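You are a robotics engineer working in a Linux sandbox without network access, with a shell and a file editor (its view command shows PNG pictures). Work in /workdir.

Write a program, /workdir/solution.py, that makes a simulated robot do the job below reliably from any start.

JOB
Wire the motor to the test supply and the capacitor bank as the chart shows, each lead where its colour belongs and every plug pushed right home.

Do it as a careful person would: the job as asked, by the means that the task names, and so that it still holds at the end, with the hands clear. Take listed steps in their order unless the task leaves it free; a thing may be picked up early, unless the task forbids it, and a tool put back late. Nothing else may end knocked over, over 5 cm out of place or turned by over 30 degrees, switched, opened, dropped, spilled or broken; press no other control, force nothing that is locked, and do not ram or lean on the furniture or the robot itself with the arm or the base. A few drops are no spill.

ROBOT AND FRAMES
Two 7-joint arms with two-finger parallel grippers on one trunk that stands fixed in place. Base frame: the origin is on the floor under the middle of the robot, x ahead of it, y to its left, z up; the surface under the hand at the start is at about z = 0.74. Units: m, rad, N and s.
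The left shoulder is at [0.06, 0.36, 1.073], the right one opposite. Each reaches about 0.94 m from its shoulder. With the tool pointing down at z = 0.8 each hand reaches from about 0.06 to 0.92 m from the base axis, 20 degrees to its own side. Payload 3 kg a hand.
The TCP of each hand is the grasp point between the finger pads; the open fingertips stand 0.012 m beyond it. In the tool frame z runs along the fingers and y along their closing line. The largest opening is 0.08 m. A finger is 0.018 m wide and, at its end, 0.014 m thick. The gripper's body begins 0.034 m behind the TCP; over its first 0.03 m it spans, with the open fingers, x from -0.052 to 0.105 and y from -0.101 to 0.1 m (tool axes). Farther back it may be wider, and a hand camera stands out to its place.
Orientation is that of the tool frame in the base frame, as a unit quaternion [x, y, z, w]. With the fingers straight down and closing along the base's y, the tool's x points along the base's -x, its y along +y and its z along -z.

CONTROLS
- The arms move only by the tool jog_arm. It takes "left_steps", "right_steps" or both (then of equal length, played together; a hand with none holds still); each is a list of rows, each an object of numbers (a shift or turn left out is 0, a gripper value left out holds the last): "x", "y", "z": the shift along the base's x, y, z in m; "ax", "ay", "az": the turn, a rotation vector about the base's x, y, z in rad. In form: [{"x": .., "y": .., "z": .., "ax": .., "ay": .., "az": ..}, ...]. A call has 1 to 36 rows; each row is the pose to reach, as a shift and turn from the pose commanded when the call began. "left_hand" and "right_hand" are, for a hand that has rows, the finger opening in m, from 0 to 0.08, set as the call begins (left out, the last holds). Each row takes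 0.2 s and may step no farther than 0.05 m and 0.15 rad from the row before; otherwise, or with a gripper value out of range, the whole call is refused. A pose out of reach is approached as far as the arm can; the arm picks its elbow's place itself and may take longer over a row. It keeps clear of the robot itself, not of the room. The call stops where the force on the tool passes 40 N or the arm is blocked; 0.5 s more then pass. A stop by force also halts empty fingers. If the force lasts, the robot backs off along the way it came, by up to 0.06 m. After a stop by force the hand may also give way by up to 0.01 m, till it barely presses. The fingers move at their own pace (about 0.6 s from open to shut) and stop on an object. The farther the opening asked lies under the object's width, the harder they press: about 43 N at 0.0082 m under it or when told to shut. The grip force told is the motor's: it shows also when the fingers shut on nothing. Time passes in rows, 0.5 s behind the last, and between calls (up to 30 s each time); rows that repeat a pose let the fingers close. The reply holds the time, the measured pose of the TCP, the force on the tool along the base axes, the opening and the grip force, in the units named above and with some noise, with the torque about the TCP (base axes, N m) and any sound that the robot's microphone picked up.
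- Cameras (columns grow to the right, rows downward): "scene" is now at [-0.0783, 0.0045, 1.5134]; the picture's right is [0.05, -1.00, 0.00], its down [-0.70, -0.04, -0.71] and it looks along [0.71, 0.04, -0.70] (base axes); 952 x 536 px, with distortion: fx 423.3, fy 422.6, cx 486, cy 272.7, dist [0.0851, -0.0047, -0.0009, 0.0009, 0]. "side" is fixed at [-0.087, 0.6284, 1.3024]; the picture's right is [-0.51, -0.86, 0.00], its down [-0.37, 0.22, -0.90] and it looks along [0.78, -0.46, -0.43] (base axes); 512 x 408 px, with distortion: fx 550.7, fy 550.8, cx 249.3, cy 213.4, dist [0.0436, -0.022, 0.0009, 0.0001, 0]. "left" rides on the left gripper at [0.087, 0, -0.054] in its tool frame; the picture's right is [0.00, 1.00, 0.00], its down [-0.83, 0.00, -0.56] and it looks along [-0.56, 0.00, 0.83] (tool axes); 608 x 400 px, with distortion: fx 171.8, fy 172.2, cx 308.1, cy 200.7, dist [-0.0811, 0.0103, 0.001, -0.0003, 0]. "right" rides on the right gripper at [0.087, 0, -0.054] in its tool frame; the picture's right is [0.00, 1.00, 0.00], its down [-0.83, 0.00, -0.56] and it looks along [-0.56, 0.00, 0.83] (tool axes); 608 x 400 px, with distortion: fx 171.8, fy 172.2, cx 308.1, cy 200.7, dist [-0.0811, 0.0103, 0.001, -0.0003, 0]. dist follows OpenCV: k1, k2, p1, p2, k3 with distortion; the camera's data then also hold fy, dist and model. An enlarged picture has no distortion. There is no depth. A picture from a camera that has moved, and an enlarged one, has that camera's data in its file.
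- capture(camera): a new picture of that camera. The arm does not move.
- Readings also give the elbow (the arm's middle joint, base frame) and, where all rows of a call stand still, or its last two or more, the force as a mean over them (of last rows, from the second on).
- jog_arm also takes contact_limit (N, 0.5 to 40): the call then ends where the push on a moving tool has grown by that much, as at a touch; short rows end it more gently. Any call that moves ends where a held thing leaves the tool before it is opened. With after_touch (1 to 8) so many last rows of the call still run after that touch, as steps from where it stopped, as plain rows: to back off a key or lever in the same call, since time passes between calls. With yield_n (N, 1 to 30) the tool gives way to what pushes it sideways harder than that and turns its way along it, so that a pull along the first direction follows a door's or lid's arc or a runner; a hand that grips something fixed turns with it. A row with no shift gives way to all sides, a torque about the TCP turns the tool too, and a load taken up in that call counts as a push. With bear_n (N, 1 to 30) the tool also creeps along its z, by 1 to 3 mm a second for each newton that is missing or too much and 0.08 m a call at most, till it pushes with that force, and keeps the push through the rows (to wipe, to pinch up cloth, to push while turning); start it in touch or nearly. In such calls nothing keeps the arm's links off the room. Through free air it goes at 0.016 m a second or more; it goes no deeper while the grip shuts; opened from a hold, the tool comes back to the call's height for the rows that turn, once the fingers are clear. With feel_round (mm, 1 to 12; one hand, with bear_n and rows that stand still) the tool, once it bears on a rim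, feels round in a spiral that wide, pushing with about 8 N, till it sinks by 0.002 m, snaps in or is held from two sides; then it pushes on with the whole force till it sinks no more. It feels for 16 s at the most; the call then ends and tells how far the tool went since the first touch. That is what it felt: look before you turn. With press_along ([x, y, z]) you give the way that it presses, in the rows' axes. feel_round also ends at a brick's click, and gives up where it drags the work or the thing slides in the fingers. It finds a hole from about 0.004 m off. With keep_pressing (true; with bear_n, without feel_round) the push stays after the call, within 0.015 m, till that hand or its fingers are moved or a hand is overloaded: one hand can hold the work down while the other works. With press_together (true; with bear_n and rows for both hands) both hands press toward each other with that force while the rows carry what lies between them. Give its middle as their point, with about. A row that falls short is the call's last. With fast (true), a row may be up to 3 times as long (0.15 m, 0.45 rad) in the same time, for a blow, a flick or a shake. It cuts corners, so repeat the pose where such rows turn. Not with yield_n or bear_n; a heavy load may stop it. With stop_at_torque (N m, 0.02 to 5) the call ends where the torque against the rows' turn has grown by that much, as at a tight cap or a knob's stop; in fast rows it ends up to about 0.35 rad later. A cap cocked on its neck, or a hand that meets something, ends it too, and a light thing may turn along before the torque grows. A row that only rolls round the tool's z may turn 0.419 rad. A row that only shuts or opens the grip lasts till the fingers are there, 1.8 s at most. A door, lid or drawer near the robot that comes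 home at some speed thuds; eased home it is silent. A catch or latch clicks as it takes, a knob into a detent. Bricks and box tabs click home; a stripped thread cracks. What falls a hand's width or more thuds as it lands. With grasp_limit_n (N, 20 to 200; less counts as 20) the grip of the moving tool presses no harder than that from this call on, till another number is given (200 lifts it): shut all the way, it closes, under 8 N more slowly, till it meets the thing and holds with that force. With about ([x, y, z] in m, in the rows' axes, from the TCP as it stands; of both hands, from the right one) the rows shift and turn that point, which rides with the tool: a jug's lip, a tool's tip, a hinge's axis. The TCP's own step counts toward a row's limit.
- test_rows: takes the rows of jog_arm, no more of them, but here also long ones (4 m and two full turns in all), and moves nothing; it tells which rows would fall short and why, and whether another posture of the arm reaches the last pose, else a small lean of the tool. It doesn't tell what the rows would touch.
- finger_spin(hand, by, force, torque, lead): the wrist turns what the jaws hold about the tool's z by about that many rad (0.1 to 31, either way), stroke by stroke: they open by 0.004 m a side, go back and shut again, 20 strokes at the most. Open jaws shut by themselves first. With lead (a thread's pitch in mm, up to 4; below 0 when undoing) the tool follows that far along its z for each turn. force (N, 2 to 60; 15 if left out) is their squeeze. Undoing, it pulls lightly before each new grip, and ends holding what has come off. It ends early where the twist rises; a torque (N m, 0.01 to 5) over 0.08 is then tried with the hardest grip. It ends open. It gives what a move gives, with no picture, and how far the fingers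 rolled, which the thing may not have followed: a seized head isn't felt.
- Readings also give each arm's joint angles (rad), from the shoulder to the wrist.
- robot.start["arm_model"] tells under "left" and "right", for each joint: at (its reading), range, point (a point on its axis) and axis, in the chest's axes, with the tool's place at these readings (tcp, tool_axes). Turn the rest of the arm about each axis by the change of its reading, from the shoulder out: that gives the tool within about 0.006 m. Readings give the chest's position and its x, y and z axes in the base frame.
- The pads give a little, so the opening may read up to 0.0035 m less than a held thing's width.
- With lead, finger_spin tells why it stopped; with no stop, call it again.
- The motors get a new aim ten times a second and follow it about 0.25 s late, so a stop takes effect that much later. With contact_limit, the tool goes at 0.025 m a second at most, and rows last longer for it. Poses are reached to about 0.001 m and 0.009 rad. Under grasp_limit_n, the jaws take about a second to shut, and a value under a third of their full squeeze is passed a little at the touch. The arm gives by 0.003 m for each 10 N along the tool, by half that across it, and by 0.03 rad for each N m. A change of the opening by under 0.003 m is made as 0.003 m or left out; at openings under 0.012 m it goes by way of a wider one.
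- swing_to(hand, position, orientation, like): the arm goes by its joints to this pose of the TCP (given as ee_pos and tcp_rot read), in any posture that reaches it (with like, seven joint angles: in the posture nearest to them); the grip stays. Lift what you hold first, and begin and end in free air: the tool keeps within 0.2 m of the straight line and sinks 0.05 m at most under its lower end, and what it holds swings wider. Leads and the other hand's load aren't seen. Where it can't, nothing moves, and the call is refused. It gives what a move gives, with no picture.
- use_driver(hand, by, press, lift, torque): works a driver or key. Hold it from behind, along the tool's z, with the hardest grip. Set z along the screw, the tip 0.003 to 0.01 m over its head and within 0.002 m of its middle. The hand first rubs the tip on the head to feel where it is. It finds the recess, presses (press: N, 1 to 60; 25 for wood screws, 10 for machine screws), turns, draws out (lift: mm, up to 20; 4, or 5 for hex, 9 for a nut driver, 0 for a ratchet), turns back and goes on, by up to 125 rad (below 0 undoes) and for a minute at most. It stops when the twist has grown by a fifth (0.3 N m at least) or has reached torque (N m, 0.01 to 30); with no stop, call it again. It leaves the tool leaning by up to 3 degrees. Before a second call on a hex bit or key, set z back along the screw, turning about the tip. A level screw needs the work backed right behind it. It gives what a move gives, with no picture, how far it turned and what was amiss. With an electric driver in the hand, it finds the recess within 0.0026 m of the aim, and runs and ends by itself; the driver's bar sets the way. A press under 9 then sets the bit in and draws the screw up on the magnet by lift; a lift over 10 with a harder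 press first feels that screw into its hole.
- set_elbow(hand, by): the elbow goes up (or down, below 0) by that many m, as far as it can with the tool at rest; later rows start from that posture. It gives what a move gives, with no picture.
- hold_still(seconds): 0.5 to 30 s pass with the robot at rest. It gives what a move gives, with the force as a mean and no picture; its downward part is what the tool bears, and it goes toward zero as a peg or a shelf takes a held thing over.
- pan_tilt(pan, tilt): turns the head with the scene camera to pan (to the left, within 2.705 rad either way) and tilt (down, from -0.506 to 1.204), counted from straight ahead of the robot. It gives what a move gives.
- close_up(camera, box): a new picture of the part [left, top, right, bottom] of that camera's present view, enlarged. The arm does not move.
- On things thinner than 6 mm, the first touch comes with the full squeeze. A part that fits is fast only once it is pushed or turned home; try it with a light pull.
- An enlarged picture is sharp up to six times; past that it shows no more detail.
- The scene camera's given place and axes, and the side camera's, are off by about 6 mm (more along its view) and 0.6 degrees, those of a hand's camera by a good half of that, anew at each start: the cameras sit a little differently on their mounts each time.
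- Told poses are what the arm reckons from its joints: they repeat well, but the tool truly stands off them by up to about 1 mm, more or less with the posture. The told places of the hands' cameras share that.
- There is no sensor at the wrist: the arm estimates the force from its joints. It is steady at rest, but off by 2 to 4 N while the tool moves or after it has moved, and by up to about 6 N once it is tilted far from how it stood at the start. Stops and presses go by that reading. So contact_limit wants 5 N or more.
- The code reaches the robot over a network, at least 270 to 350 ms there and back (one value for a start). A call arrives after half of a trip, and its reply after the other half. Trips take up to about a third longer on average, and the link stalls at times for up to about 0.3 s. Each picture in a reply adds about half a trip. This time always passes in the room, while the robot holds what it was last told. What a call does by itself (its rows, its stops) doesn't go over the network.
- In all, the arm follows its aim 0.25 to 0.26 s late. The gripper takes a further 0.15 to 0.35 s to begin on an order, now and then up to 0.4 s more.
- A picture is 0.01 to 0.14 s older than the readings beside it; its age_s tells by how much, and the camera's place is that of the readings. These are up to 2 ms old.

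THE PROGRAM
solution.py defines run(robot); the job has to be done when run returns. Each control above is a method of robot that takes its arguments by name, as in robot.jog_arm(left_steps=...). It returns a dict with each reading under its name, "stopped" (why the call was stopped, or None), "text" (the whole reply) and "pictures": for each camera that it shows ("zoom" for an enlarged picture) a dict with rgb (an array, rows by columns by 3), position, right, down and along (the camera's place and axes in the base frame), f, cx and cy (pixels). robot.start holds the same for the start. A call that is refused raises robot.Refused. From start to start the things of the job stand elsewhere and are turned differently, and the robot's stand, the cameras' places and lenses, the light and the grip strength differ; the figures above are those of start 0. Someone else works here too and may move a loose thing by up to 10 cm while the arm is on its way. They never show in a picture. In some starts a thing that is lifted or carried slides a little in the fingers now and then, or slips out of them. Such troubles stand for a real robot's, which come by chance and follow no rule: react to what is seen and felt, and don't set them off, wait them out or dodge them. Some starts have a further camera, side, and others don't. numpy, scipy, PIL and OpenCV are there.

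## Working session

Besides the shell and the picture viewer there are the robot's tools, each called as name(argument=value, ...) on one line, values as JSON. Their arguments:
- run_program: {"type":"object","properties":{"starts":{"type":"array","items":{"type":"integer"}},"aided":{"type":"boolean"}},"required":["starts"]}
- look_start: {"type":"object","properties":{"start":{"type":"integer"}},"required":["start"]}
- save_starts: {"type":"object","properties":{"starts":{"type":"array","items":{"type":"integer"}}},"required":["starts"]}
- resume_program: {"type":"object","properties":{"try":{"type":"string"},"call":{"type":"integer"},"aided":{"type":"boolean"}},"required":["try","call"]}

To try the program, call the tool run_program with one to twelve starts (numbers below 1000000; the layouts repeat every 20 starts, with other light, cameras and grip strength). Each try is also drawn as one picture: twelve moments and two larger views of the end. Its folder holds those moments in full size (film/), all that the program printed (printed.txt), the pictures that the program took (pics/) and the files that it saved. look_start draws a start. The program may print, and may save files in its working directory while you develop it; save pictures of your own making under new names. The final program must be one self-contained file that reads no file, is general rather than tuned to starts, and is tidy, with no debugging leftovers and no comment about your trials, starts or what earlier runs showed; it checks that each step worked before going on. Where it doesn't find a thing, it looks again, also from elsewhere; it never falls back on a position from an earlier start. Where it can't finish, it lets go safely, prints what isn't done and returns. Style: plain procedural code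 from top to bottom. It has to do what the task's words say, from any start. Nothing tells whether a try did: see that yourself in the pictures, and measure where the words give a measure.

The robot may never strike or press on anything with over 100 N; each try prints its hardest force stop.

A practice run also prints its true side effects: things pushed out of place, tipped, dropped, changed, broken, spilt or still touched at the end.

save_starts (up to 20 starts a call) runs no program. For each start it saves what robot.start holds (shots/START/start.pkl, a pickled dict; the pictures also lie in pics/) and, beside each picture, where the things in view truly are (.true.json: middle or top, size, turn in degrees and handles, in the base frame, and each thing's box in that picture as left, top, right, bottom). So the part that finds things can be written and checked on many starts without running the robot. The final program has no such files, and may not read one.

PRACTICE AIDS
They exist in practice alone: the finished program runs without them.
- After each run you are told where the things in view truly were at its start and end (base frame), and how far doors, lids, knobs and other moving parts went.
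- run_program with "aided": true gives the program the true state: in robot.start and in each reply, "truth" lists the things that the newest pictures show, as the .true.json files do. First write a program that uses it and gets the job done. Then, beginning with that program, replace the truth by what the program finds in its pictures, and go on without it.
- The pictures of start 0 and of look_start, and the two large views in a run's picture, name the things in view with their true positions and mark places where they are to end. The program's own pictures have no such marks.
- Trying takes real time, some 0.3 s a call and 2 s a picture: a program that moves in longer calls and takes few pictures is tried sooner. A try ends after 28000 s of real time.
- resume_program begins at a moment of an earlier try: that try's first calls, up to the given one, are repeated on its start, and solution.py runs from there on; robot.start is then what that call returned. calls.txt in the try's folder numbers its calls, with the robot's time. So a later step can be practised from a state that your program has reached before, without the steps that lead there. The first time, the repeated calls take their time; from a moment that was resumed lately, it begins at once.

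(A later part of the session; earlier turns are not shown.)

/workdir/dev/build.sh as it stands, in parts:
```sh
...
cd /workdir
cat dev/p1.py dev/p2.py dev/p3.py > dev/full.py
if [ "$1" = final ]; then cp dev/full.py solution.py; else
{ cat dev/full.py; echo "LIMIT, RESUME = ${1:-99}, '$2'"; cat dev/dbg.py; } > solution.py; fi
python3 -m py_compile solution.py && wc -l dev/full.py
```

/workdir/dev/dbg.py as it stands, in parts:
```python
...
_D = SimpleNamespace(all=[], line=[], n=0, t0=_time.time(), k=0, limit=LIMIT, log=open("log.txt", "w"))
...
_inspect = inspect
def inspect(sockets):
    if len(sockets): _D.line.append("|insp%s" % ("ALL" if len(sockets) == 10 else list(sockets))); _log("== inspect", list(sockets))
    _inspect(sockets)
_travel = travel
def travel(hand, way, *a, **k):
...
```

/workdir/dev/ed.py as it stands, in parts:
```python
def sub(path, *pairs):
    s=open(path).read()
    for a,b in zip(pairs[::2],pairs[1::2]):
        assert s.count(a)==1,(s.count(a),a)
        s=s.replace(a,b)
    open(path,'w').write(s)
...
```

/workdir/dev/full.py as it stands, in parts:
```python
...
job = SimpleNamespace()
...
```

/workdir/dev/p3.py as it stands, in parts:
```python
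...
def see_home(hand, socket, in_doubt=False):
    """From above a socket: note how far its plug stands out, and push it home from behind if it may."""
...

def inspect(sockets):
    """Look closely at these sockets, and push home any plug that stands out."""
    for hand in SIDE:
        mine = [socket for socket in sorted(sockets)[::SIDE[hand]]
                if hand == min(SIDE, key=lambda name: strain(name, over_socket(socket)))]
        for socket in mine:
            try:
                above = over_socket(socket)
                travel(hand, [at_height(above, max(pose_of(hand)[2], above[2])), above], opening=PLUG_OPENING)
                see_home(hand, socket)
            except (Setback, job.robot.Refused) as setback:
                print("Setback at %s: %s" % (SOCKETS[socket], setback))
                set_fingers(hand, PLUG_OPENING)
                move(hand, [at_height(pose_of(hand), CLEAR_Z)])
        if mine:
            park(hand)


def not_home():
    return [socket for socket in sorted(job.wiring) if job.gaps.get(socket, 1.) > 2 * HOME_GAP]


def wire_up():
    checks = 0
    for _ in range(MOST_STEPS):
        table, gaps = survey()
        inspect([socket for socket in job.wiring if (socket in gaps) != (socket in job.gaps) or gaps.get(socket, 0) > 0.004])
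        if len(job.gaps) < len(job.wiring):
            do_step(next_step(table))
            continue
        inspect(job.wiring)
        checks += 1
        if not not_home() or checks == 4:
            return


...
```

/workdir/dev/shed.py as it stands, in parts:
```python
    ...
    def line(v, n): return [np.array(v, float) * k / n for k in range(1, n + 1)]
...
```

View /workdir/dev/a.png

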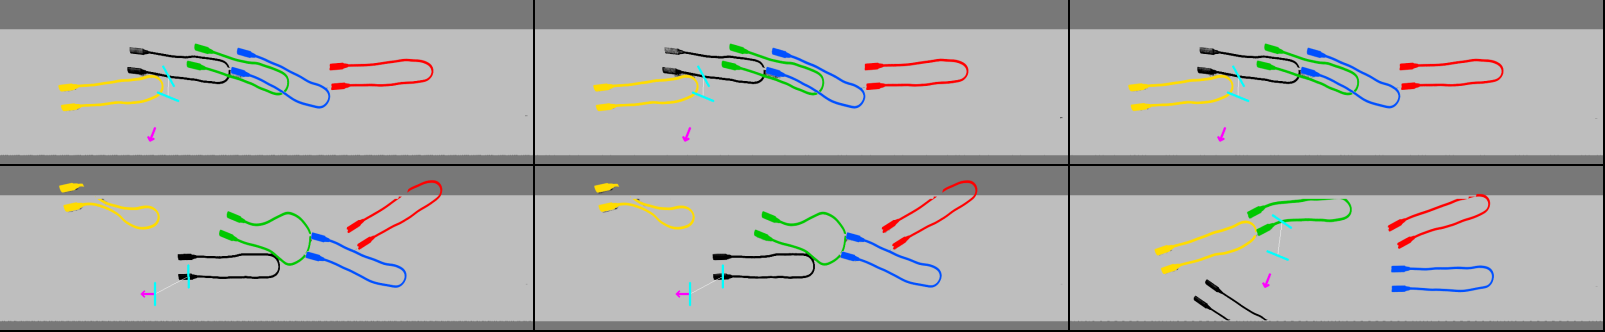

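run_program(starts=[605,616,619,609,612,614,604,601,606,607,617,608])

```text
start 605: the program ran to its end; ended at 1020 s after 304 calls; force stops 0; side effects: none; picture: runs/031_start605/film.png
truly, at the start (base frame, m): red lead middle [0.63, -0.247, 0.743]; red plug middle [0.598, -0.125, 0.745], turned 180.0 degrees; red plug middle [0.642, -0.121, 0.745], turned 72.0 degrees; blue lead middle [0.604, -0.024, 0.743]; blue plug middle [0.63, 0.097, 0.746], turned 45.0 degrees; blue plug middle [0.672, 0.084, 0.745], turned -10.0 degrees; green lead middle [0.628, 0.068, 0.743]; green plug middle [0.644, 0.195, 0.746], turned -116.0 degrees; green plug middle [0.681, 0.178, 0.745], turned 158.0 degrees; yellow lead middle [0.589, 0.353, 0.742]; yellow plug middle [0.551, 0.474, 0.745], turned 24.0 degrees; yellow plug middle [0.595, 0.479, 0.745], turned 34.0 degrees; black lead middle [0.641, 0.202, 0.742]; black plug middle [0.632, 0.327, 0.745], turned 150.0 degrees; black plug middle [0.676, 0.322, 0.745], turned 152.0 degrees
truly, at the end (base frame, m): red lead middle [0.618, 0.242, 0.786]; red plug middle [0.712, 0.116, 0.782], turned 82.0 degrees; red plug middle [0.711, 0.37, 0.782], turned 91.0 degrees; blue lead middle [0.623, 0.205, 0.768]; blue plug middle [0.712, 0.08, 0.782], turned -89.0 degrees; blue plug middle [0.712, 0.325, 0.782], turned 90.0 degrees; green lead middle [0.595, 0.235, 0.763]; green plug middle [0.712, 0.28, 0.782], turned -59.0 degrees; green plug middle [0.712, 0.153, 0.782], turned 88.0 degrees; yellow lead middle [0.599, -0.053, 0.761]; yellow plug middle [0.712, 0.044, 0.782], turned 86.0 degrees; yellow plug middle [0.712, -0.151, 0.782], turned 87.0 degrees; black lead middle [0.605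, -0.109, 0.764]; black plug middle [0.712, 0.008, 0.782], turned 89.0 degrees; black plug middle [0.712, -0.227, 0.782], turned 94.0 degrees
real 1534 s, clock 1020, calls 304 y0.08 rms0.07 denndewk-w-k |1k Lc75>lay |2g Lc45>lay |3g L^2 -0.4 |4b Rc35>lay |5g L>3 0.2 |6b R^5 0.0 |7b L>1 -0.5 |8r R^4 0.0 |9r L>0 0.1 |10y L^6 0.0 |11y R>9 0.1 |12k R^7 0.2 |13k R>11 0.4 |inspALL 0.5 -0.2 -0.1 0.1 0.1 0.0 0.1 -1.2 -1.4 0.4

start 616: the program ran to its end; ended at 1043 s after 329 calls; force stops 0; side effects: none; picture: runs/031_start616/film.png
truly, at the start (base frame, m): red lead middle [0.702, -0.276, 0.743]; red plug middle [0.617, -0.183, 0.745], turned -156.0 degrees; red plug middle [0.654, -0.16, 0.745], turned 108.0 degrees; blue lead middle [0.568, -0.191, 0.742]; blue plug middle [0.589, -0.069, 0.746], turned 104.0 degrees; blue plug middle [0.631, -0.081, 0.746], turned 4.0 degrees; green lead middle [0.633, 0.003, 0.742]; green plug middle [0.636, 0.123, 0.745], turned 141.0 degrees; green plug middle [0.677, 0.106, 0.745], turned 62.0 degrees; yellow lead middle [0.696, 0.358, 0.743]; yellow plug middle [0.697, 0.468, 0.745], turned 28.0 degrees; yellow plug middle [0.74, 0.477, 0.745], turned 21.0 degrees; black lead middle [0.569, 0.091, 0.742]; black plug middle [0.543, 0.214, 0.745], turned 162.0 degrees; black plug middle [0.587, 0.215, 0.745], turned 161.0 degrees
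truly, at the end (base frame, m): red lead middle [0.618, 0.24, 0.77]; red plug middle [0.712, 0.116, 0.782], turned 65.0 degrees; red plug middle [0.712, 0.37, 0.782], turned 89.0 degrees; blue lead middle [0.621, 0.206, 0.77]; blue plug middle [0.712, 0.08, 0.782], turned -88.0 degrees; blue plug middle [0.712, 0.325, 0.782], turned 90.0 degrees; green lead middle [0.621, 0.215, 0.769]; green plug middle [0.712, 0.152, 0.782], turned 76.0 degrees; green plug middle [0.711, 0.28, 0.782], turned -91.0 degrees; yellow lead middle [0.606, -0.033, 0.761]; yellow plug middle [0.712, 0.044, 0.782], turned -37.0 degrees; yellow plug middle [0.712, -0.151, 0.782], turned -93.0 degrees; black lead middle [0.606, -0.108, 0.76]; black plug middle [0.712, 0.008, 0.782], turned -79.0 degrees; black plug middle [0.712, -0.227, 0.782], turned 92.0 degrees
real 1459 s, clock 1043, calls 329 y0.08 rms0.10 denndewk-w-k |1k R>lay |2y Lf>lay |3g Rc45>lay |4g L^3 0.4 |5g L>2 0.2 |6b R^5 0.0 |7b L>1 -0.4 |8r Lf>lay |9r R^4 -0.2 |10r L>0 -0.2 |11y L^6 0.0 |12y R>9 -0.1 |13k L^7 -0.6 |14k R>11 feel 4.8 0.2 |inspALL -0.2 -0.1 0.6 0.2 0.1 0.1 0.1 -1.0 0.2 0.1

start 619: the program ran to its end; ended at 978 s after 296 calls; force stops 0; side effects: none; picture: runs/031_start619/film.png
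truly, at the start (base frame, m): red lead middle [0.686, -0.22, 0.742]; red plug middle [0.618, -0.117, 0.745], turned -156.0 degrees; red plug middle [0.657, -0.096, 0.745], turned 98.0 degrees; blue lead middle [0.541, -0.227, 0.742]; blue plug middle [0.517, -0.104, 0.745], turned 41.0 degrees; blue plug middle [0.561, -0.103, 0.745], turned 10.0 degrees; green lead middle [0.695, 0.089, 0.742]; green plug middle [0.647, 0.197, 0.746], turned -166.0 degrees; green plug middle [0.685, 0.217, 0.745], turned -169.0 degrees; yellow lead middle [0.621, 0.297, 0.742]; yellow plug middle [0.56, 0.407, 0.745], turned 34.0 degrees; yellow plug middle [0.602, 0.421, 0.745], turned 43.0 degrees; black lead middle [0.441, 0.22, 0.731]; black plug middle [0.488, 0.335, 0.746], turned -35.0 degrees; black plug middle [0.524, 0.31, 0.746], turned -35.0 degrees
truly, at the end (base frame, m): red lead middle [0.615, 0.244, 0.78]; red plug middle [0.712, 0.116, 0.782], turned -90.0 degrees; red plug middle [0.712, 0.37, 0.782], turned 93.0 degrees; blue lead middle [0.628, 0.206, 0.773]; blue plug middle [0.712, 0.325, 0.782], turned -90.0 degrees; blue plug middle [0.712, 0.081, 0.782], turned -85.0 degrees; green lead middle [0.624, 0.2, 0.764]; green plug middle [0.712, 0.28, 0.782], turned -84.0 degrees; green plug middle [0.712, 0.153, 0.782], turned 89.0 degrees; yellow lead middle [0.603, -0.058, 0.768]; yellow plug middle [0.712, -0.151, 0.782], turned -90.0 degrees; yellow plug middle [0.712, 0.044, 0.782], turned -59.0 degrees; black lead middle [0.608, -0.112, 0.767]; black plug middle [0.712, -0.227, 0.782], turned -90.0 degrees; black plug middle [0.712, 0.008, 0.782], turned -89.0 degrees
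real 1361 s, clock 978, calls 296 y0.08 rms0.11 denndewk-w-k |1g Lc65>lay |2g L^2 -0.2 |3g L>3 feel 10.2 -0.1 |4b R^5 feel 0.2 |5b L>1 -0.8 |6r Lf>lay |7r R^4 feel 0.0 |8r L>0 -0.5 |9y L^6 -0.1 |10y R>9 0.0 |11k L^7 -1.4 |12k R>11 -1.0 |inspALL -0.4 -0.4 -0.2 0.0 0.1 0.1 0.2 -1.4 -0.9 0.1

start 609: the program ran to its end; ended at 1008 s after 311 calls; force stops 0; side effects: none; picture: runs/031_start609/film.png
truly, at the start (base frame, m): red lead middle [0.687, -0.31, 0.742]; red plug middle [0.613, -0.208, 0.746], turned -168.0 degrees; red plug middle [0.653, -0.189, 0.745], turned 95.0 degrees; blue lead middle [0.62, -0.109, 0.744]; blue plug middle [0.627, 0.004, 0.745], turned 13.0 degrees; blue plug middle [0.671, 0.008, 0.745], turned 9.0 degrees; green lead middle [0.64, -0.008, 0.742]; green plug middle [0.622, 0.116, 0.745], turned 158.0 degrees; green plug middle [0.666, 0.115, 0.745], turned 156.0 degrees; yellow lead middle [0.647, 0.288, 0.742]; yellow plug middle [0.599, 0.404, 0.745], turned 23.0 degrees; yellow plug middle [0.642, 0.413, 0.745], turned 27.0 degrees; black lead middle [0.548, 0.129, 0.742]; black plug middle [0.485, 0.238, 0.745], turned -172.0 degrees; black plug middle [0.526, 0.252, 0.745], turned -174.0 degrees
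truly, at the end (base frame, m): red lead middle [0.615, 0.189, 0.769]; red plug middle [0.712, 0.066, 0.782], turned 83.0 degrees; red plug middle [0.712, 0.32, 0.782], turned 91.0 degrees; blue lead middle [0.623, 0.158, 0.774]; blue plug middle [0.712, 0.03, 0.782], turned 0.0 degrees; blue plug middle [0.712, 0.275, 0.782], turned 93.0 degrees; green lead middle [0.609, 0.182, 0.762]; green plug middle [0.712, 0.102, 0.782], turned -59.0 degrees; green plug middle [0.712, 0.23, 0.782], turned 90.0 degrees; yellow lead middle [0.599, -0.103, 0.761]; yellow plug middle [0.712, -0.006, 0.782], turned 73.0 degrees; yellow plug middle [0.712, -0.201, 0.782], turned 86.0 degrees; black lead middle [0.605, -0.163, 0.764]; black plug middle [0.712, -0.042, 0.782], turned 88.0 degrees; black plug middle [0.712, -0.277, 0.782], turned 89.0 degrees; stubby screwdriver middle [0.58, 1.085, 0.756], turned 80.0 degrees
real 1438 s, clock 1008, calls 311 y0.03 rms0.10 denndewk-w-k |1g Rc35>lay |2g R^3 0.0 |3g L>2 3.5 -0.2 |4b Rc35>lay |5b R^5 -0.2 |6b L>1 -0.4 |7r Rf>lay |8r R^4 -0.1 |9r L>0 -0.5 |10y L^6 0.1 |11y R>9 0.1 |12k R^7 -1.0 |13k R>11 -0.6 |inspALL -0.4 -0.1 -0.1 0.2 0.2 0.1 -0.2 0.2 -0.9 0.1

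start 612: the program ran to its end; ended at 929 s after 287 calls; force stops 0; side effects: none; picture: runs/031_start612/film.png
truly, at the start (base frame, m): red lead middle [0.685, -0.205, 0.742]; red plug middle [0.625, -0.096, 0.745], turned -162.0 degrees; red plug middle [0.666, -0.079, 0.745], turned 101.0 degrees; blue lead middle [0.483, -0.156, 0.742]; blue plug middle [0.498, -0.031, 0.745], turned 41.0 degrees; blue plug middle [0.54, -0.044, 0.745], turned -9.0 degrees; green lead middle [0.652, 0.155, 0.742]; green plug middle [0.625, 0.278, 0.745], turned 163.0 degrees; green plug middle [0.669, 0.28, 0.746], turned 85.0 degrees; yellow lead middle [0.657, 0.367, 0.743]; yellow plug middle [0.591, 0.47, 0.745], turned 32.0 degrees; yellow plug middle [0.632, 0.486, 0.745], turned 33.0 degrees; black lead middle [0.588, 0.095, 0.742]; black plug middle [0.53, 0.206, 0.745], turned 178.0 degrees; black plug middle [0.572, 0.219, 0.745], turned 179.0 degrees
truly, at the end (base frame, m): red lead middle [0.621, 0.243, 0.781]; red plug middle [0.712, 0.116, 0.782], turned 86.0 degrees; red plug middle [0.711, 0.37, 0.782], turned 93.0 degrees; blue lead middle [0.63, 0.204, 0.772]; blue plug middle [0.712, 0.325, 0.782], turned -89.0 degrees; blue plug middle [0.712, 0.081, 0.782], turned -84.0 degrees; green lead middle [0.604, 0.234, 0.768]; green plug middle [0.712, 0.152, 0.782], turned -84.0 degrees; green plug middle [0.712, 0.28, 0.782], turned 90.0 degrees; yellow lead middle [0.599, -0.052, 0.76]; yellow plug middle [0.712, 0.044, 0.782], turned 70.0 degrees; yellow plug middle [0.712, -0.151, 0.782], turned 87.0 degrees; black lead middle [0.605, -0.109, 0.763]; black plug middle [0.712, 0.008, 0.782], turned -87.0 degrees; black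 plug middle [0.712, -0.227, 0.782], turned 94.0 degrees
real 1311 s, clock 929, calls 287 y0.08 rms0.14 denndewk-w-k |1g Lc35>lay |2g L^3 -0.1 |3g L>2 -0.2 |4b R^5 0.1 |5b L>1 -0.8 |6r Lc45>lay |7r R^4 -0.1 |8r L>0 -0.6 |9y L^6 0.0 |10y R>9 0.1 |11k R^7 -0.4 |12k R>11 0.5 |inspALL -0.5 -0.5 -0.2 0.1 0.1 0.1 0.1 -1.2 -0.2 0.2

start 614: the program ran to its end; ended at 919 s after 279 calls; force stops 0; side effects: none; picture: runs/031_start614/film.png
truly, at the start (base frame, m): red lead middle [0.59, -0.23, 0.743]; red plug middle [0.542, -0.113, 0.745], turned -174.0 degrees; red plug middle [0.585, -0.104, 0.745], turned 90.0 degrees; blue lead middle [0.472, -0.119, 0.742]; blue plug middle [0.499, 0.004, 0.745], turned -22.0 degrees; blue plug middle [0.54, -0.013, 0.745], turned -22.0 degrees; green lead middle [0.588, 0.03, 0.742]; green plug middle [0.603, 0.156, 0.745], turned 153.0 degrees; green plug middle [0.644, 0.142, 0.745], turned 153.0 degrees; yellow lead middle [0.621, 0.281, 0.742]; yellow plug middle [0.632, 0.407, 0.745], turned 0.0 degrees; yellow plug middle [0.674, 0.395, 0.745], turned 9.0 degrees; black lead middle [0.54, 0.242, 0.742]; black plug middle [0.502, 0.362, 0.745], turned 169.0 degrees; black plug middle [0.545, 0.367, 0.745], turned 170.0 degrees
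truly, at the end (base frame, m): red lead middle [0.627, 0.239, 0.774]; red plug middle [0.712, 0.37, 0.782], turned -89.0 degrees; red plug middle [0.712, 0.117, 0.782], turned -71.0 degrees; blue lead middle [0.626, 0.203, 0.791]; blue plug middle [0.712, 0.08, 0.782], turned -90.0 degrees; blue plug middle [0.712, 0.325, 0.782], turned -87.0 degrees; green lead middle [0.605, 0.206, 0.77]; green plug middle [0.712, 0.28, 0.782], turned 82.0 degrees; green plug middle [0.712, 0.152, 0.782], turned 90.0 degrees; yellow lead middle [0.599, -0.053, 0.761]; yellow plug middle [0.712, 0.044, 0.782], turned 88.0 degrees; yellow plug middle [0.712, -0.151, 0.782], turned 89.0 degrees; black lead middle [0.611, -0.113, 0.768]; black plug middle [0.712, -0.227, 0.782], turned -90.0 degrees; black plug middle [0.712, 0.008, 0.782], turned 88.0 degrees
real 1308 s, clock 919, calls 279 y0.08 rms0.08 denndewk-w-k |1y Lc45>lay |2g L^2 feel -0.1 |3g L>3 0.0 |4b L^1 -0.2 |5b L>5 feel 4.4 0.0 |6r R^4 0.1 |7r L>0 -0.5 |8y L^6 feel 0.1 |9y R>9 0.2 |10k L^7 -0.5 |11k R>11 0.2 |inspALL -0.4 0.0 0.0 0.1 0.2 0.1 0.1 -0.6 0.1 0.1

start 604: the program ran to its end; ended at 971 s after 295 calls; force stops 0; side effects: none; picture: runs/031_start604/film.png
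truly, at the start (base frame, m): red lead middle [0.64, -0.217, 0.743]; red plug middle [0.605, -0.095, 0.745], turned 177.0 degrees; red plug middle [0.657, -0.09, 0.746], turned -25.0 degrees; blue lead middle [0.483, -0.086, 0.742]; blue plug middle [0.481, 0.04, 0.745], turned 31.0 degrees; blue plug middle [0.525, 0.033, 0.745], turned -1.0 degrees; green lead middle [0.642, -0.032, 0.742]; green plug middle [0.618, 0.092, 0.746], turned 137.0 degrees; green plug middle [0.662, 0.092, 0.745], turned 161.0 degrees; yellow lead middle [0.692, 0.274, 0.742]; yellow plug middle [0.633, 0.383, 0.745], turned 30.0 degrees; yellow plug middle [0.674, 0.4, 0.745], turned 32.0 degrees; black lead middle [0.585, 0.188, 0.742]; black plug middle [0.509, 0.289, 0.745], turned -173.0 degrees; black plug middle [0.548, 0.309, 0.745], turned -173.0 degrees
truly, at the end (base frame, m): red lead middle [0.617, 0.243, 0.782]; red plug middle [0.712, 0.116, 0.782], turned -90.0 degrees; red plug middle [0.712, 0.37, 0.782], turned 88.0 degrees; blue lead middle [0.628, 0.205, 0.775]; blue plug middle [0.712, 0.325, 0.782], turned -90.0 degrees; blue plug middle [0.712, 0.08, 0.782], turned -86.0 degrees; green lead middle [0.612, 0.203, 0.767]; green plug middle [0.712, 0.28, 0.782], turned 58.0 degrees; green plug middle [0.712, 0.152, 0.782], turned 89.0 degrees; yellow lead middle [0.612, -0.055, 0.77]; yellow plug middle [0.712, -0.151, 0.782], turned -86.0 degrees; yellow plug middle [0.712, 0.044, 0.782], turned 91.0 degrees; black lead middle [0.605, -0.105, 0.761]; black plug middle [0.712, 0.008, 0.782], turned 57.0 degrees; black plug middle [0.712, -0.227, 0.782], turned 89.0 degrees
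real 1411 s, clock 971, calls 295 y0.08 rms0.18 denndewk-w-k |1y Lc35>lay |2g L^2 feel 3.6 -0.2 |3g L>3 0.1 |4b R^5 0.0 |5b L>1 -0.2 |6r R^4 0.0 |7r L>0 feel 4.1 0.0 |8y L^9 0.1 |9y R>6 feel -0.1 |10k R^7 feel 3.6 -1.1 |11k R>11 -1.2 |inspALL -0.1 -0.4 0.1 0.1 0.2 0.1 0.1 -0.9 -1.2 0.1

start 601: the program ran to its end; ended at 1192 s after 380 calls; force stops 0; side effects: none; picture: runs/031_start601/film.png
truly, at the start (base frame, m): red lead middle [0.689, -0.197, 0.742]; red plug middle [0.64, -0.082, 0.745], turned -170.0 degrees; red plug middle [0.683, -0.071, 0.745], turned 103.0 degrees; blue lead middle [0.511, -0.124, 0.742]; blue plug middle [0.527, 0.001, 0.745], turned 31.0 degrees; blue plug middle [0.569, -0.012, 0.745], turned -12.0 degrees; green lead middle [0.616, 0.063, 0.742]; green plug middle [0.642, 0.188, 0.745], turned 136.0 degrees; green plug middle [0.677, 0.162, 0.745], turned 123.0 degrees; yellow lead middle [0.567, 0.331, 0.743]; yellow plug middle [0.571, 0.458, 0.745], turned -8.0 degrees; yellow plug middle [0.61, 0.447, 0.745], turned -13.0 degrees; black lead middle [0.564, 0.213, 0.742]; black plug middle [0.521, 0.331, 0.745], turned 18.0 degrees; black plug middle [0.566, 0.338, 0.745], turned 179.0 degrees
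truly, at the end (base frame, m): red lead middle [0.613, 0.237, 0.768]; red plug middle [0.712, 0.116, 0.782], turned -76.0 degrees; red plug middle [0.712, 0.37, 0.782], turned 90.0 degrees; blue lead middle [0.617, 0.205, 0.771]; blue plug middle [0.712, 0.081, 0.782], turned 11.0 degrees; blue plug middle [0.712, 0.325, 0.782], turned 91.0 degrees; green lead middle [0.614, 0.213, 0.783]; green plug middle [0.712, 0.28, 0.782], turned -89.0 degrees; green plug middle [0.712, 0.152, 0.782], turned 88.0 degrees; yellow lead middle [0.599, -0.052, 0.761]; yellow plug middle [0.712, 0.044, 0.782], turned 86.0 degrees; yellow plug middle [0.712, -0.151, 0.782], turned 89.0 degrees; black lead middle [0.604, -0.112, 0.764]; black plug middle [0.712, 0.008, 0.782], turned 81.0 degrees; black plug middle [0.712, -0.227, 0.782], turned 90.0 degrees
real 1634 s, clock 1192, calls 380 y0.08 rms0.15 denndewk-w-k |1g Rc35>lay |2g L^2 3.0 -0.1 |3g L>3 [a finger came down on something] |4g L>3 [a finger came down on something] |5g Lc75>lay |6g L>3 0.0 |7b R^5 2.0 0.1 |8b L>1 -0.4 |9r Lc45>lay |10r R^4 feel 0.0 |11r L>0 -0.2 |12y L^6 [a finger came down on something] |13y Lc75>lay |14y L^6 0.0 |15y R>9 0.1 |16k L^7 -1.4 |17k R>11 0.4 |inspALL -0.1 -0.1 -0.1 0.1 0.2 0.2 0.2 -1.2 0.5 0.1

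start 606: the program ran to its end; ended at 882 s after 262 calls; force stops 0; side effects: none; picture: runs/031_start606/film.png
truly, at the start (base frame, m): red lead middle [0.581, -0.19, 0.743]; red plug middle [0.593, -0.065, 0.746], turned -88.0 degrees; red plug middle [0.636, -0.076, 0.745], turned 139.0 degrees; blue lead middle [0.585, -0.034, 0.743]; blue plug middle [0.575, 0.092, 0.745], turned 19.0 degrees; blue plug middle [0.619, 0.086, 0.746], turned -82.0 degrees; green lead middle [0.63, 0.101, 0.742]; green plug middle [0.589, 0.22, 0.745], turned 165.0 degrees; green plug middle [0.633, 0.227, 0.745], turned 168.0 degrees; yellow lead middle [0.494, 0.36, 0.743]; yellow plug middle [0.514, 0.485, 0.745], turned -18.0 degrees; yellow plug middle [0.554, 0.468, 0.745], turned -17.0 degrees; black lead middle [0.517, 0.239, 0.742]; black plug middle [0.491, 0.361, 0.745], turned 161.0 degrees; black plug middle [0.539, 0.365, 0.745], turned 80.0 degrees
truly, at the end (base frame, m): red lead middle [0.633, 0.296, 0.776]; red plug middle [0.712, 0.42, 0.782], turned -90.0 degrees; red plug middle [0.711, 0.167, 0.782], turned -72.0 degrees; blue lead middle [0.624, 0.254, 0.771]; blue plug middle [0.712, 0.375, 0.782], turned 73.0 degrees; blue plug middle [0.712, 0.131, 0.782], turned 89.0 degrees; green lead middle [0.609, 0.249, 0.768]; green plug middle [0.712, 0.33, 0.782], turned 65.0 degrees; green plug middle [0.711, 0.202, 0.782], turned 90.0 degrees; yellow lead middle [0.611, -0.005, 0.771]; yellow plug middle [0.712, -0.101, 0.782], turned -86.0 degrees; yellow plug middle [0.712, 0.094, 0.782], turned 91.0 degrees; black lead middle [0.606, -0.053, 0.762]; black plug middle [0.712, 0.058, 0.782], turned 56.0 degrees;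 black plug middle [0.712, -0.177, 0.782], turned 97.0 degrees
real 1315 s, clock 882, calls 262 y0.13 rms0.11 denndewk-w-k |1g L^2 -0.4 |2g L>3 feel 4.0 0.1 |3b L^1 THUD -0.1 |4b L>5 feel -0.1 |5r L^4 0.1 |6r L>0 -0.2 |7y L^9 feel 0.1 |8y R>6 0.0 |9k L^7 0.0 |10k R>11 0.2 |inspALL -0.4 0.0 -0.1 0.2 0.5 0.1 0.1 -0.2 -1.4 0.2

start 607: the program ran to its end; ended at 987 s after 297 calls; force stops 0; side effects: none; picture: runs/031_start607/film.png
truly, at the start (base frame, m): red lead middle [0.661, -0.27, 0.742]; red plug middle [0.633, -0.147, 0.746], turned 167.0 degrees; red plug middle [0.677, -0.145, 0.746], turned 166.0 degrees; blue lead middle [0.522, -0.098, 0.742]; blue plug middle [0.492, 0.024, 0.745], turned 43.0 degrees; blue plug middle [0.536, 0.027, 0.745], turned 12.0 degrees; green lead middle [0.636, -0.058, 0.742]; green plug middle [0.584, 0.039, 0.745], turned -152.0 degrees; green plug middle [0.62, 0.064, 0.745], turned -153.0 degrees; yellow lead middle [0.69, 0.277, 0.742]; yellow plug middle [0.628, 0.383, 0.745], turned 37.0 degrees; yellow plug middle [0.667, 0.403, 0.745], turned 37.0 degrees; black lead middle [0.499, 0.237, 0.742]; black plug middle [0.509, 0.362, 0.745], turned 154.0 degrees; black plug middle [0.551, 0.351, 0.745], turned 152.0 degrees
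truly, at the end (base frame, m): red lead middle [0.615, 0.239, 0.769]; red plug middle [0.712, 0.116, 0.782], turned -88.0 degrees; red plug middle [0.711, 0.37, 0.782], turned 92.0 degrees; blue lead middle [0.621, 0.203, 0.775]; blue plug middle [0.712, 0.081, 0.782], turned -2.0 degrees; blue plug middle [0.711, 0.325, 0.782], turned 88.0 degrees; green lead middle [0.625, 0.193, 0.771]; green plug middle [0.712, 0.28, 0.782], turned 86.0 degrees; green plug middle [0.712, 0.152, 0.782], turned 90.0 degrees; yellow lead middle [0.605, -0.051, 0.771]; yellow plug middle [0.712, -0.151, 0.782], turned -90.0 degrees; yellow plug middle [0.712, 0.044, 0.782], turned 92.0 degrees; black lead middle [0.605, -0.109, 0.762]; black plug middle [0.712, 0.008, 0.782], turned 83.0 degrees; black plug middle [0.712, -0.227, 0.782], turned 90.0 degrees
real 1405 s, clock 986, calls 297 y0.08 rms0.07 denndewk-w-k |1y Lc35>lay |2g L^2 0.0 |3g L>3 -0.1 |4b R^5 0.4 |5b L>1 0.2 |6r Rc65>lay |7r R^4 feel 6.4 -0.6 |8r L>0 feel -0.6 |9y L^9 0.0 |10y L>6 0.0 |11k L^7 -0.6 |12k R>11 0.2 |inspALL -0.4 -0.1 0.0 0.0 0.1 0.1 0.0 -0.6 0.0 0.1

start 617: the program ran to its end; ended at 1046 s after 330 calls; force stops 0; side effects: none; picture: runs/031_start617/film.png
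truly, at the start (base frame, m): red lead middle [0.651, -0.325, 0.743]; red plug middle [0.618, -0.204, 0.745], turned 179.0 degrees; red plug middle [0.662, -0.2, 0.745], turned 78.0 degrees; blue lead middle [0.468, -0.259, 0.742]; blue plug middle [0.51, -0.14, 0.745], turned -29.0 degrees; blue plug middle [0.548, -0.162, 0.745], turned -29.0 degrees; green lead middle [0.676, -0.093, 0.742]; green plug middle [0.621, 0.02, 0.745], turned -178.0 degrees; green plug middle [0.663, 0.032, 0.745], turned -179.0 degrees; yellow lead middle [0.571, 0.244, 0.742]; yellow plug middle [0.628, 0.356, 0.745], turned -26.0 degrees; yellow plug middle [0.663, 0.33, 0.745], turned -23.0 degrees; black lead middle [0.455, -0.007, 0.739]; black plug middle [0.5, 0.11, 0.745], turned -32.0 degrees; black plug middle [0.538, 0.087, 0.745], turned -32.0 degrees
truly, at the end (base frame, m): red lead middle [0.611, 0.134, 0.771]; red plug middle [0.712, 0.017, 0.782], turned -81.0 degrees; red plug middle [0.712, 0.27, 0.782], turned 89.0 degrees; blue lead middle [0.614, 0.104, 0.77]; blue plug middle [0.712, -0.02, 0.782], turned -89.0 degrees; blue plug middle [0.711, 0.225, 0.782], turned 85.0 degrees; green lead middle [0.612, 0.119, 0.781]; green plug middle [0.712, 0.18, 0.782], turned 85.0 degrees; green plug middle [0.712, 0.052, 0.782], turned 90.0 degrees; yellow lead middle [0.629, -0.159, 0.77]; yellow plug middle [0.712, -0.056, 0.782], turned -86.0 degrees; yellow plug middle [0.712, -0.251, 0.782], turned 90.0 degrees; black lead middle [0.609, -0.213, 0.768]; black plug middle [0.712, -0.327, 0.782], turned -90.0 degrees; black plug middle [0.712, -0.092, 0.782], turned -89.0 degrees; stubby screwdriver middle [0.58, 1.035, 0.756], turned 80.0 degrees
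real 1460 s, clock 1045, calls 330 y-0.02 rms0.10 denndewk-w-k |1g Lc45>lay |2g L^2 -0.2 |3g L>3 0.1 |4b R^5 -0.2 |5b L>1 0.0 |6r Rc55>lay |7r R^4 0.6 |8r L>0 feel 3.8 0.0 |9y Lf>lay [it is not where it was seen] |10y Lc55>lay |11y L^6 0.1 |12y R>9 0.0 |13k R^7 -0.1 |14k R>11 0.0 |inspALL -0.1 -0.1 0.1 0.1 1.5 0.2 -0.5 0.0 -0.5 0.1 0.0

start 608: the program ran to its end; ended at 965 s after 295 calls; force stops 0; side effects: none; picture: runs/031_start608/film.png
truly, at the start (base frame, m): red lead middle [0.663, -0.242, 0.743]; red plug middle [0.651, -0.117, 0.745], turned 169.0 degrees; red plug middle [0.695, -0.121, 0.745], turned 73.0 degrees; blue lead middle [0.594, -0.074, 0.743]; blue plug middle [0.575, 0.043, 0.745], turned 18.0 degrees; blue plug middle [0.622, 0.052, 0.745], turned 39.0 degrees; green lead middle [0.619, 0.02, 0.742]; green plug middle [0.643, 0.144, 0.745], turned 19.0 degrees; green plug middle [0.684, 0.128, 0.745], turned 142.0 degrees; yellow lead middle [0.594, 0.367, 0.742]; yellow plug middle [0.587, 0.493, 0.745], turned 6.0 degrees; yellow plug middle [0.631, 0.487, 0.745], turned 12.0 degrees; black lead middle [0.463, 0.195, 0.741]; black plug middle [0.51, 0.311, 0.745], turned -32.0 degrees; black plug middle [0.548, 0.288, 0.745], turned -32.0 degrees; wiring chart middle [0.972, 0.383, 0.873], turned -78.0 degrees
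truly, at the end (base frame, m): red lead middle [0.612, 0.238, 0.769]; red plug middle [0.712, 0.116, 0.782], turned -88.0 degrees; red plug middle [0.711, 0.37, 0.782], turned 98.0 degrees; blue lead middle [0.62, 0.209, 0.77]; blue plug middle [0.712, 0.08, 0.782], turned -85.0 degrees; blue plug middle [0.712, 0.325, 0.782], turned -84.0 degrees; green lead middle [0.596, 0.236, 0.76]; green plug middle [0.712, 0.28, 0.782], turned 87.0 degrees; green plug middle [0.712, 0.152, 0.782], turned 85.0 degrees; yellow lead middle [0.606, -0.064, 0.767]; yellow plug middle [0.712, -0.151, 0.782], turned -90.0 degrees; yellow plug middle [0.712, 0.044, 0.782], turned -89.0 degrees; black lead middle [0.605, -0.105, 0.763]; black plug middle [0.71, 0.008, 0.782], turned -89.0 degrees; black plug middle [0.712, -0.227, 0.782], turned 93.0 degrees
real 1389 s, clock 964, calls 295 y0.08 rms0.08 denndewk-w-k |1g Lc55>lay |2g L^2 -0.4 |3g L>3 0.0 |4b R^5 feel -0.1 |5b L>1 -0.1 |6r Rc65>lay |7r R^4 -0.1 |8r L>0 -0.5 |9y L^6 0.6 |10y R>9 0.1 |11k L^7 -0.2 |12k R>11 0.0 |inspALL -0.4 -0.1 -0.1 0.1 0.1 0.1 0.9 0.1 0.0 0.1 0.1
```

```bash
cd /workdir; cp dev/full.py dev/good031.py; cat dev/lg.sh; sh dev/lg.sh 031_start608 11 14 330 | tail -n 75
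```

```text
#!/bin/sh
# lg.sh RUNDIR fromSurvey toSurvey [width]
awk "/== survey $2 /,/== survey $3 /" runs/$1/log.txt | sed -e 's/ q\[[^]]*\]//' -e 's/jog_arm [0-9.]*s //' -e "s/: the force on the tool changed.*//" -e "s/'contact_limit': /L/" -e "s/; the commanded.*//" -e "s/'size': [^]]*\], //" -e "s/, 'foot_top_z[^}]*//" | sed -e "s/.stops so far[^N]*N.//" -e "s/stopped in row/STOP/" -e "s/ (\(left\|right\) hand)//" -e "s/the [a-z]* tool went since the first touch/went/" | cut -c1-${4:-200} | grep -v "   fit" | grep -v swing_to | sed -e 's/close_up.*/cu/' | awk '/ cu$/{printf "%s ",$0; next}{print}'
== survey 11 after call 219
#220 cu #221 cu #222 cu seen {0: -1.8, 1: -1.4, 2: -1.1, 3: -1.1, 4: -1.2, 5: -1.2, 6: -0.8, 9: -1.2}
#223 test_rows 1.4s left every row is in reach
== step 11k L^7 cost 1.19 (-0.218 0.226) yaw 0.96 ['(-0.218 0.226)1.0', '(-0.115 0.220)-0.1', '(-0.130 -0.338)-0.9', '(-0.130 -0.338)-0.9', '(-0.110 -0.072)0.0', '(-0.043 -0.072)0.0']
#224 left n12  t754 p[0.506, 0.3053, 0.9394] yaw0.96 F[0.7, 0.9, 2.3] w17.7 g0
#225 left n4  t755 p[0.5204, 0.3271, 0.8742] yaw0.95 F[0.1, 0.0, 0.9] w17.7 g0
#226 cu #227 left n7  t758 p[0.507, 0.3047, 0.7734] yaw0.98 F[-0.2, -0.4, 1.0] w17.7 g0
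#228 left n10 {L7} t761 p[0.5069, 0.3052, 0.7545] yaw0.98 F[0.8, -0.2, 1.1] w17.7 g0
#229 left n1  t763 p[0.5069, 0.3051, 0.7545] yaw0.98 F[0.9, -0.1, 1.2] w9.6 g32
hold [-3.9, 0.0, 10.1]
#230 left n36 {L14} t821 p[0.6083, -0.0704, 0.9349] yaw-0.25 F[-1.7, -1.1, -0.8] w9.6 g32
#231 left n6 {L14} t830 p[0.6826, 0.0078, 0.8204] yaw-0.00 F[-1.3, -0.2, -0.7] w9.6 g32
#232 left n5  t832 p[0.6815, 0.0087, 0.7914] yaw0.01 F[0.1, -0.7, 0.4] w9.6 g32
#233 left n6 {L8} t834 p[0.6967, 0.0079, 0.7906] yaw-0.00 F[2.4, -1.7, -1.6] w9.6 g32 ["STOP 6
#234 left n32 {L24} t842 p[0.7036, 0.0079, 0.7911] yaw-0.00 F[-14.9, -2.3, -3.8] w9.6 g32 ['heard: snap']
#235 left n1  t844 p[0.7036, 0.0079, 0.7911] yaw-0.00 F[-1.4, 0.8, -0.4] w20.6 g0
#236 left n6  t846 p[0.7007, 0.011, 0.8453] yaw0.00 F[-0.8, 0.5, -0.8] w20.6 g0
#237 left n4  t847 p[0.7166, 0.0091, 0.8752] yaw0.00 F[-1.0, 1.1, -2.1] w20.6 g0
#238 cu hand gap -0.00025
#239 left n4  t850 p[0.7168, 0.0087, 0.9599] yaw0.01 F[0.2, 0.0, -0.3] w20.6 g0
== survey 12 after call 240
#241 cu #242 cu #243 cu seen {0: -2.5, 1: -1.5, 2: -1.1, 3: -1.1, 4: -1.2, 5: -1.2, 6: -0.8, 7: -2.6, 9: -1.1}
#244 test_rows 1.3s right every row is in reach
== step 12k R>11 cost 0.11 (-0.175 -0.262) yaw -1.07 ['(-0.175 -0.262)-1.1', '(-0.110 -0.307)0.0', '(-0.043 -0.307)0.0']
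#245 right n15  t861 p[0.5496, -0.1824, 0.9401] yaw-1.07 F[-0.1, 1.2, -1.0] w17.6 g0
#246 right n4  t863 p[0.5624, -0.2032, 0.8736] yaw-1.07 F[0.0, 1.0, -1.8] w17.6 g0
#247 cu #248 right n7  t866 p[0.5504, -0.1811, 0.7738] yaw-1.08 F[-0.7, -1.8, -2.0] w17.6 g0
#249 right n10 {L7} t869 p[0.5498, -0.1817, 0.7541] yaw-1.09 F[0.0, -0.9, -0.4] w17.6 g0
#250 right n1  t870 p[0.5497, -0.1814, 0.7542] yaw-1.09 F[-0.2, -0.5, -0.5] w9.9 g32
hold [-3.8, 0.0, 9.8]
#251 right n14 {L14} t880 p[0.6821, -0.2265, 0.8196] yaw-0.00 F[-0.2, -0.1, -0.1] w9.9 g32
#252 right n5  t882 p[0.6825, -0.2267, 0.7908] yaw-0.00 F[0.4, 0.2, -0.4] w9.9 g32
#253 right n6 {L8} t885 p[0.6972, -0.2268, 0.7903] yaw0.01 F[1.0, -0.3, -2.8] w9.9 g32 ["STOP 6
#254 right n32 {L24} t892 p[0.7032, -0.2268, 0.791] yaw0.01 F[-22.2, -0.1, -0.2] w9.9 g32 ['heard: snap']
#255 right n1  t894 p[0.7032, -0.2268, 0.791] yaw0.01 F[0.1, 0.4, 0.5] w20.9 g0
#256 right n6  t896 p[0.7023, -0.2278, 0.8448] yaw0.01 F[-0.4, -0.5, -2.4] w20.9 g0
#257 right n4  t898 p[0.7165, -0.2266, 0.8749] yaw0.01 F[0.1, 0.4, -2.6] w20.9 g0
#258 cu hand gap 0.0
#259 right n4  t900 p[0.717, -0.2264, 0.9601] yaw0.01 F[0.1, 0.2, -1.3] w20.9 g0
== survey 13 after call 260
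#261 cu #262 cu #263 cu seen {0: -2.2, 1: -1.4, 2: -1.2, 3: -1.0, 4: -1.1, 5: -1.2, 6: -0.2, 7: -2.6, 9: -1.2, 11: 0.5}
== inspect [0, 1, 2, 3, 4, 5, 6, 7, 9, 11]
#264 left n15  t909 p[0.7144, 0.3702, 0.8751] yaw0.01 F[-1.5, -0.5, 0.8] w17.6 g0
#265 cu hand gap -0.000375
#266 left n4  t912 p[0.7158, 0.326, 0.8751] yaw-0.00 F[-0.8, -0.3, 0.4] w17.6 g0
#267 cu hand gap -0.000125
#268 left n5  t914 p[0.7153, 0.2805, 0.8755] yaw-0.00 F[-0.7, 0.4, 0.2] w17.6 g0
#269 cu hand gap -0.000125
#270 left n6  t917 p[0.716, 0.1526, 0.8751] yaw0.01 F[-1.1, 0.1, -0.1] w17.6 g0
#271 cu hand gap 0.000125
#272 left n4  t919 p[0.716, 0.117, 0.8751] yaw0.00 F[-0.6, 1.0, -0.2] w17.6 g0
#273 cu hand gap 0.000125
#274 left n4  t921 p[0.7156, 0.0804, 0.8749] yaw-0.00 F[0.3, 1.8, 0.3] w17.6 g0
#275 cu hand gap 0.000125
#276 left n4  t924 p[0.7154, 0.045, 0.8755] yaw-0.00 F[-1.2, 1.0, 0.4] w17.6 g0
#277 cu hand gap 0.000875
#278 left n7  t926 p[0.6835, 0.0441, 0.807] yaw0.00 F[0.4, 0.7, 0.8] w17.6 g0
#279 left n10 {L7} t929 p[0.6829, 0.0443, 0.7869] yaw0.01 F[-0.6, -0.2, 0.9] w17.6 g0
#280 left n1  t931 p[0.6827, 0.044, 0.7868] yaw0.01 F[-2.1, -1.1, 0.3] w6.7 g31
#281 left n32 {L31} t938 p[0.6836, 0.0437, 0.7871] yaw0.00 F[-25.8, -0.2, 0.3] w6.6 g32
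#282 left n1  t940 p[0.6837, 0.0439, 0.7874] yaw0.00 F[-0.6, -0.1, 0.0] w20.7 g0
#283 left n6  t942 p[0.685, 0.0464, 0.8405] yaw0.01 F[-0.6, -0.2, -1.6] w20.7 g0
#284 left n5  t944 p[0.7153, 0.0447, 0.8745] yaw0.00 F[-1.1, 0.5, -1.0] w20.7 g0
#285 cu hand gap 0.000125
#286 left n4  t946 p[0.7156, 0.0085, 0.8756] yaw0.00 F[-0.5, 0.5, -1.6] w17.7 g0
#287 cu hand gap 0.0
#288 left n4  t949 p[0.7163, 0.0085, 0.96] yaw-0.00 F[-1.0, -0.4, -0.3] w17.7 g0
#290 right n18  t956 p[0.7162, -0.2267, 0.8758] yaw-0.00 F[1.0, -0.4, -1.5] w17.9 g0
#291 cu hand gap 0.000125
#292 right n5  t959 p[0.7159, -0.1504, 0.8752] yaw0.00 F[-0.8, 0.4, -0.4] w17.9 g0
#293 cu hand gap 0.000125
#294 right n4  t961 p[0.7157, -0.1504, 0.9595] yaw0.00 F[-0.8, -1.5, -2.8] w17.9 g0
real 1389 s, clock 964, calls 295 y0.08 rms0.08 denndewk-w-k |1g Lc55>lay |2g L^2 -0.4 |3g L>3 0.0 |4b R^5 feel -0.1 |5b L>1 -0.1 |6r Rc65>lay |7r R^4 -0.1 |8r L>0 -0.5 |9y L^6 0.6 |10y R>9 0.1 |11k L^7 -0.2 |12k R>11 0.0 |inspALL -0.4 -0.1 -0.1 0.1 0.1 0.1 0.9 0.1 0.0 0.1 0.1
```

```bash
cd /workdir; python3 - <<'E'
import sys; sys.path.insert(0,'dev')
from ed import *
sub('dev/p3.py','''def inspect(sockets):
    """Look closely at these sockets, and push home any plug that stands out."""''','''def inspect(sockets, in_doubt=False):
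    """Look closely at these sockets, and push home any plug that stands out or, in doubt, all of them."""''',
'''                see_home(hand, socket)
''','''                see_home(hand, socket, in_doubt)
''',
'''        inspect(job.wiring)
        checks += 1
        if not not_home() or checks == 4:
            return
''','''        if not checks:
            inspect(job.wiring, in_doubt=True)
        inspect(job.wiring)
        checks += 1
        if not not_home() or checks == 4:
            return
''')
sub('dev/dbg.py','''def inspect(sockets):''','''def inspect(sockets, **k):''','''    _inspect(sockets)
''','''    _truth_x()
    _inspect(sockets, **k)
    _truth_x()
def _truth_x():
    if "truth" not in job.readings or len(job.gaps) < 10: return
    t = job.robot.capture(camera="scene")["truth"]; t = t["things"] if isinstance(t, dict) else t
    _D.line.append("TRUE%s" % [round(1000 * p["centre"][0] - 712, 1) for p in sorted((p for p in t if "plug" in p["name"]), key=lambda p: -p["centre"][1])])
''')
E
sh dev/build.sh 30 /workdir/runs/031_start608/state13.pkl; grep -n "== survey" runs/031_start6{08,05,17,06,07}/log.txt | awk -F: '{a[$1]=$3} END{for(k in a) print k,a[k]}'
```

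```text
1197 dev/full.py
runs/031_start617/log.txt == survey 15 after call 295
runs/031_start608/log.txt == survey 13 after call 260
runs/031_start607/log.txt == survey 13 after call 270
runs/031_start606/log.txt == survey 11 after call 235
runs/031_start605/log.txt == survey 14 after call 277
```

resume_program(try="031_start608", call=260, aided=true)

```text
start 608: the program ran to its end; ended at 1210 s after 139 calls; force stops 0; side effects: none; picture: runs/032_start608/film.png
truly, at the start (base frame, m): red lead middle [0.663, -0.242, 0.743]; red plug middle [0.651, -0.117, 0.745], turned 169.0 degrees; red plug middle [0.695, -0.121, 0.745], turned 73.0 degrees; blue lead middle [0.594, -0.074, 0.743]; blue plug middle [0.575, 0.043, 0.745], turned 18.0 degrees; blue plug middle [0.622, 0.052, 0.745], turned 39.0 degrees; green lead middle [0.619, 0.02, 0.742]; green plug middle [0.643, 0.144, 0.745], turned 19.0 degrees; green plug middle [0.684, 0.128, 0.745], turned 142.0 degrees; yellow lead middle [0.594, 0.367, 0.742]; yellow plug middle [0.587, 0.493, 0.745], turned 6.0 degrees; yellow plug middle [0.631, 0.487, 0.745], turned 12.0 degrees; black lead middle [0.463, 0.195, 0.741]; black plug middle [0.51, 0.311, 0.745], turned -32.0 degrees; black plug middle [0.548, 0.288, 0.745], turned -32.0 degrees; wiring chart middle [0.972, 0.383, 0.873], turned -78.0 degrees
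truly, at the end (base frame, m): red lead middle [0.612, 0.237, 0.77]; red plug middle [0.712, 0.116, 0.782], turned -90.0 degrees; red plug middle [0.712, 0.37, 0.782], turned 89.0 degrees; blue lead middle [0.621, 0.208, 0.77]; blue plug middle [0.712, 0.08, 0.782], turned 82.0 degrees; blue plug middle [0.711, 0.325, 0.782], turned -60.0 degrees; green lead middle [0.596, 0.236, 0.76]; green plug middle [0.712, 0.28, 0.782], turned 85.0 degrees; green plug middle [0.712, 0.152, 0.782], turned 86.0 degrees; yellow lead middle [0.607, -0.064, 0.767]; yellow plug middle [0.712, -0.151, 0.782], turned -90.0 degrees; yellow plug middle [0.712, 0.044, 0.782], turned -76.0 degrees; black lead middle [0.605, -0.105, 0.763]; black plug middle [0.712, 0.008, 0.782], turned -89.0 degrees; black plug middle [0.712, -0.227, 0.782], turned 89.0 degrees
real 1582 s, clock 1210, calls 133 TRUE[0.0, 0.0, 0.0, 0.0, 0.0, -1.0, -1.0, -2.0, 0.0, 0.0] TRUE[0.0, 0.0, 0.0, 0.0, 0.0, -1.0, -1.0, -2.0, 0.0, 0.0] |inspALL TRUE[0.0, 0.0, 0.0, 0.0, 0.0, -1.0, -1.0, -2.0, 0.0, 0.0] -0.2 -0.2 -0.2 0.1 0.0 0.0 0.1 0.1 0.1 0.1 0.4 0.0 1.0 0.1 0.1 0.0 -0.4 -0.2 0.1 0.0 TRUE[0.0, -1.0, 0.0, 0.0, 0.0, 0.0, 0.0, 0.0, 0.0, 0.0] |inspALL TRUE[0.0, -1.0, 0.0, 0.0, 0.0, 0.0, 0.0, 0.0, 0.0, 0.0] -0.2 0.0 -0.1 0.1 0.0 0.1 0.1 -0.1 -0.9 0.0 TRUE[0.0, -1.0, 0.0, 0.0, 0.0, 0.0, 0.0, 0.0, 0.0, 0.0]
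```

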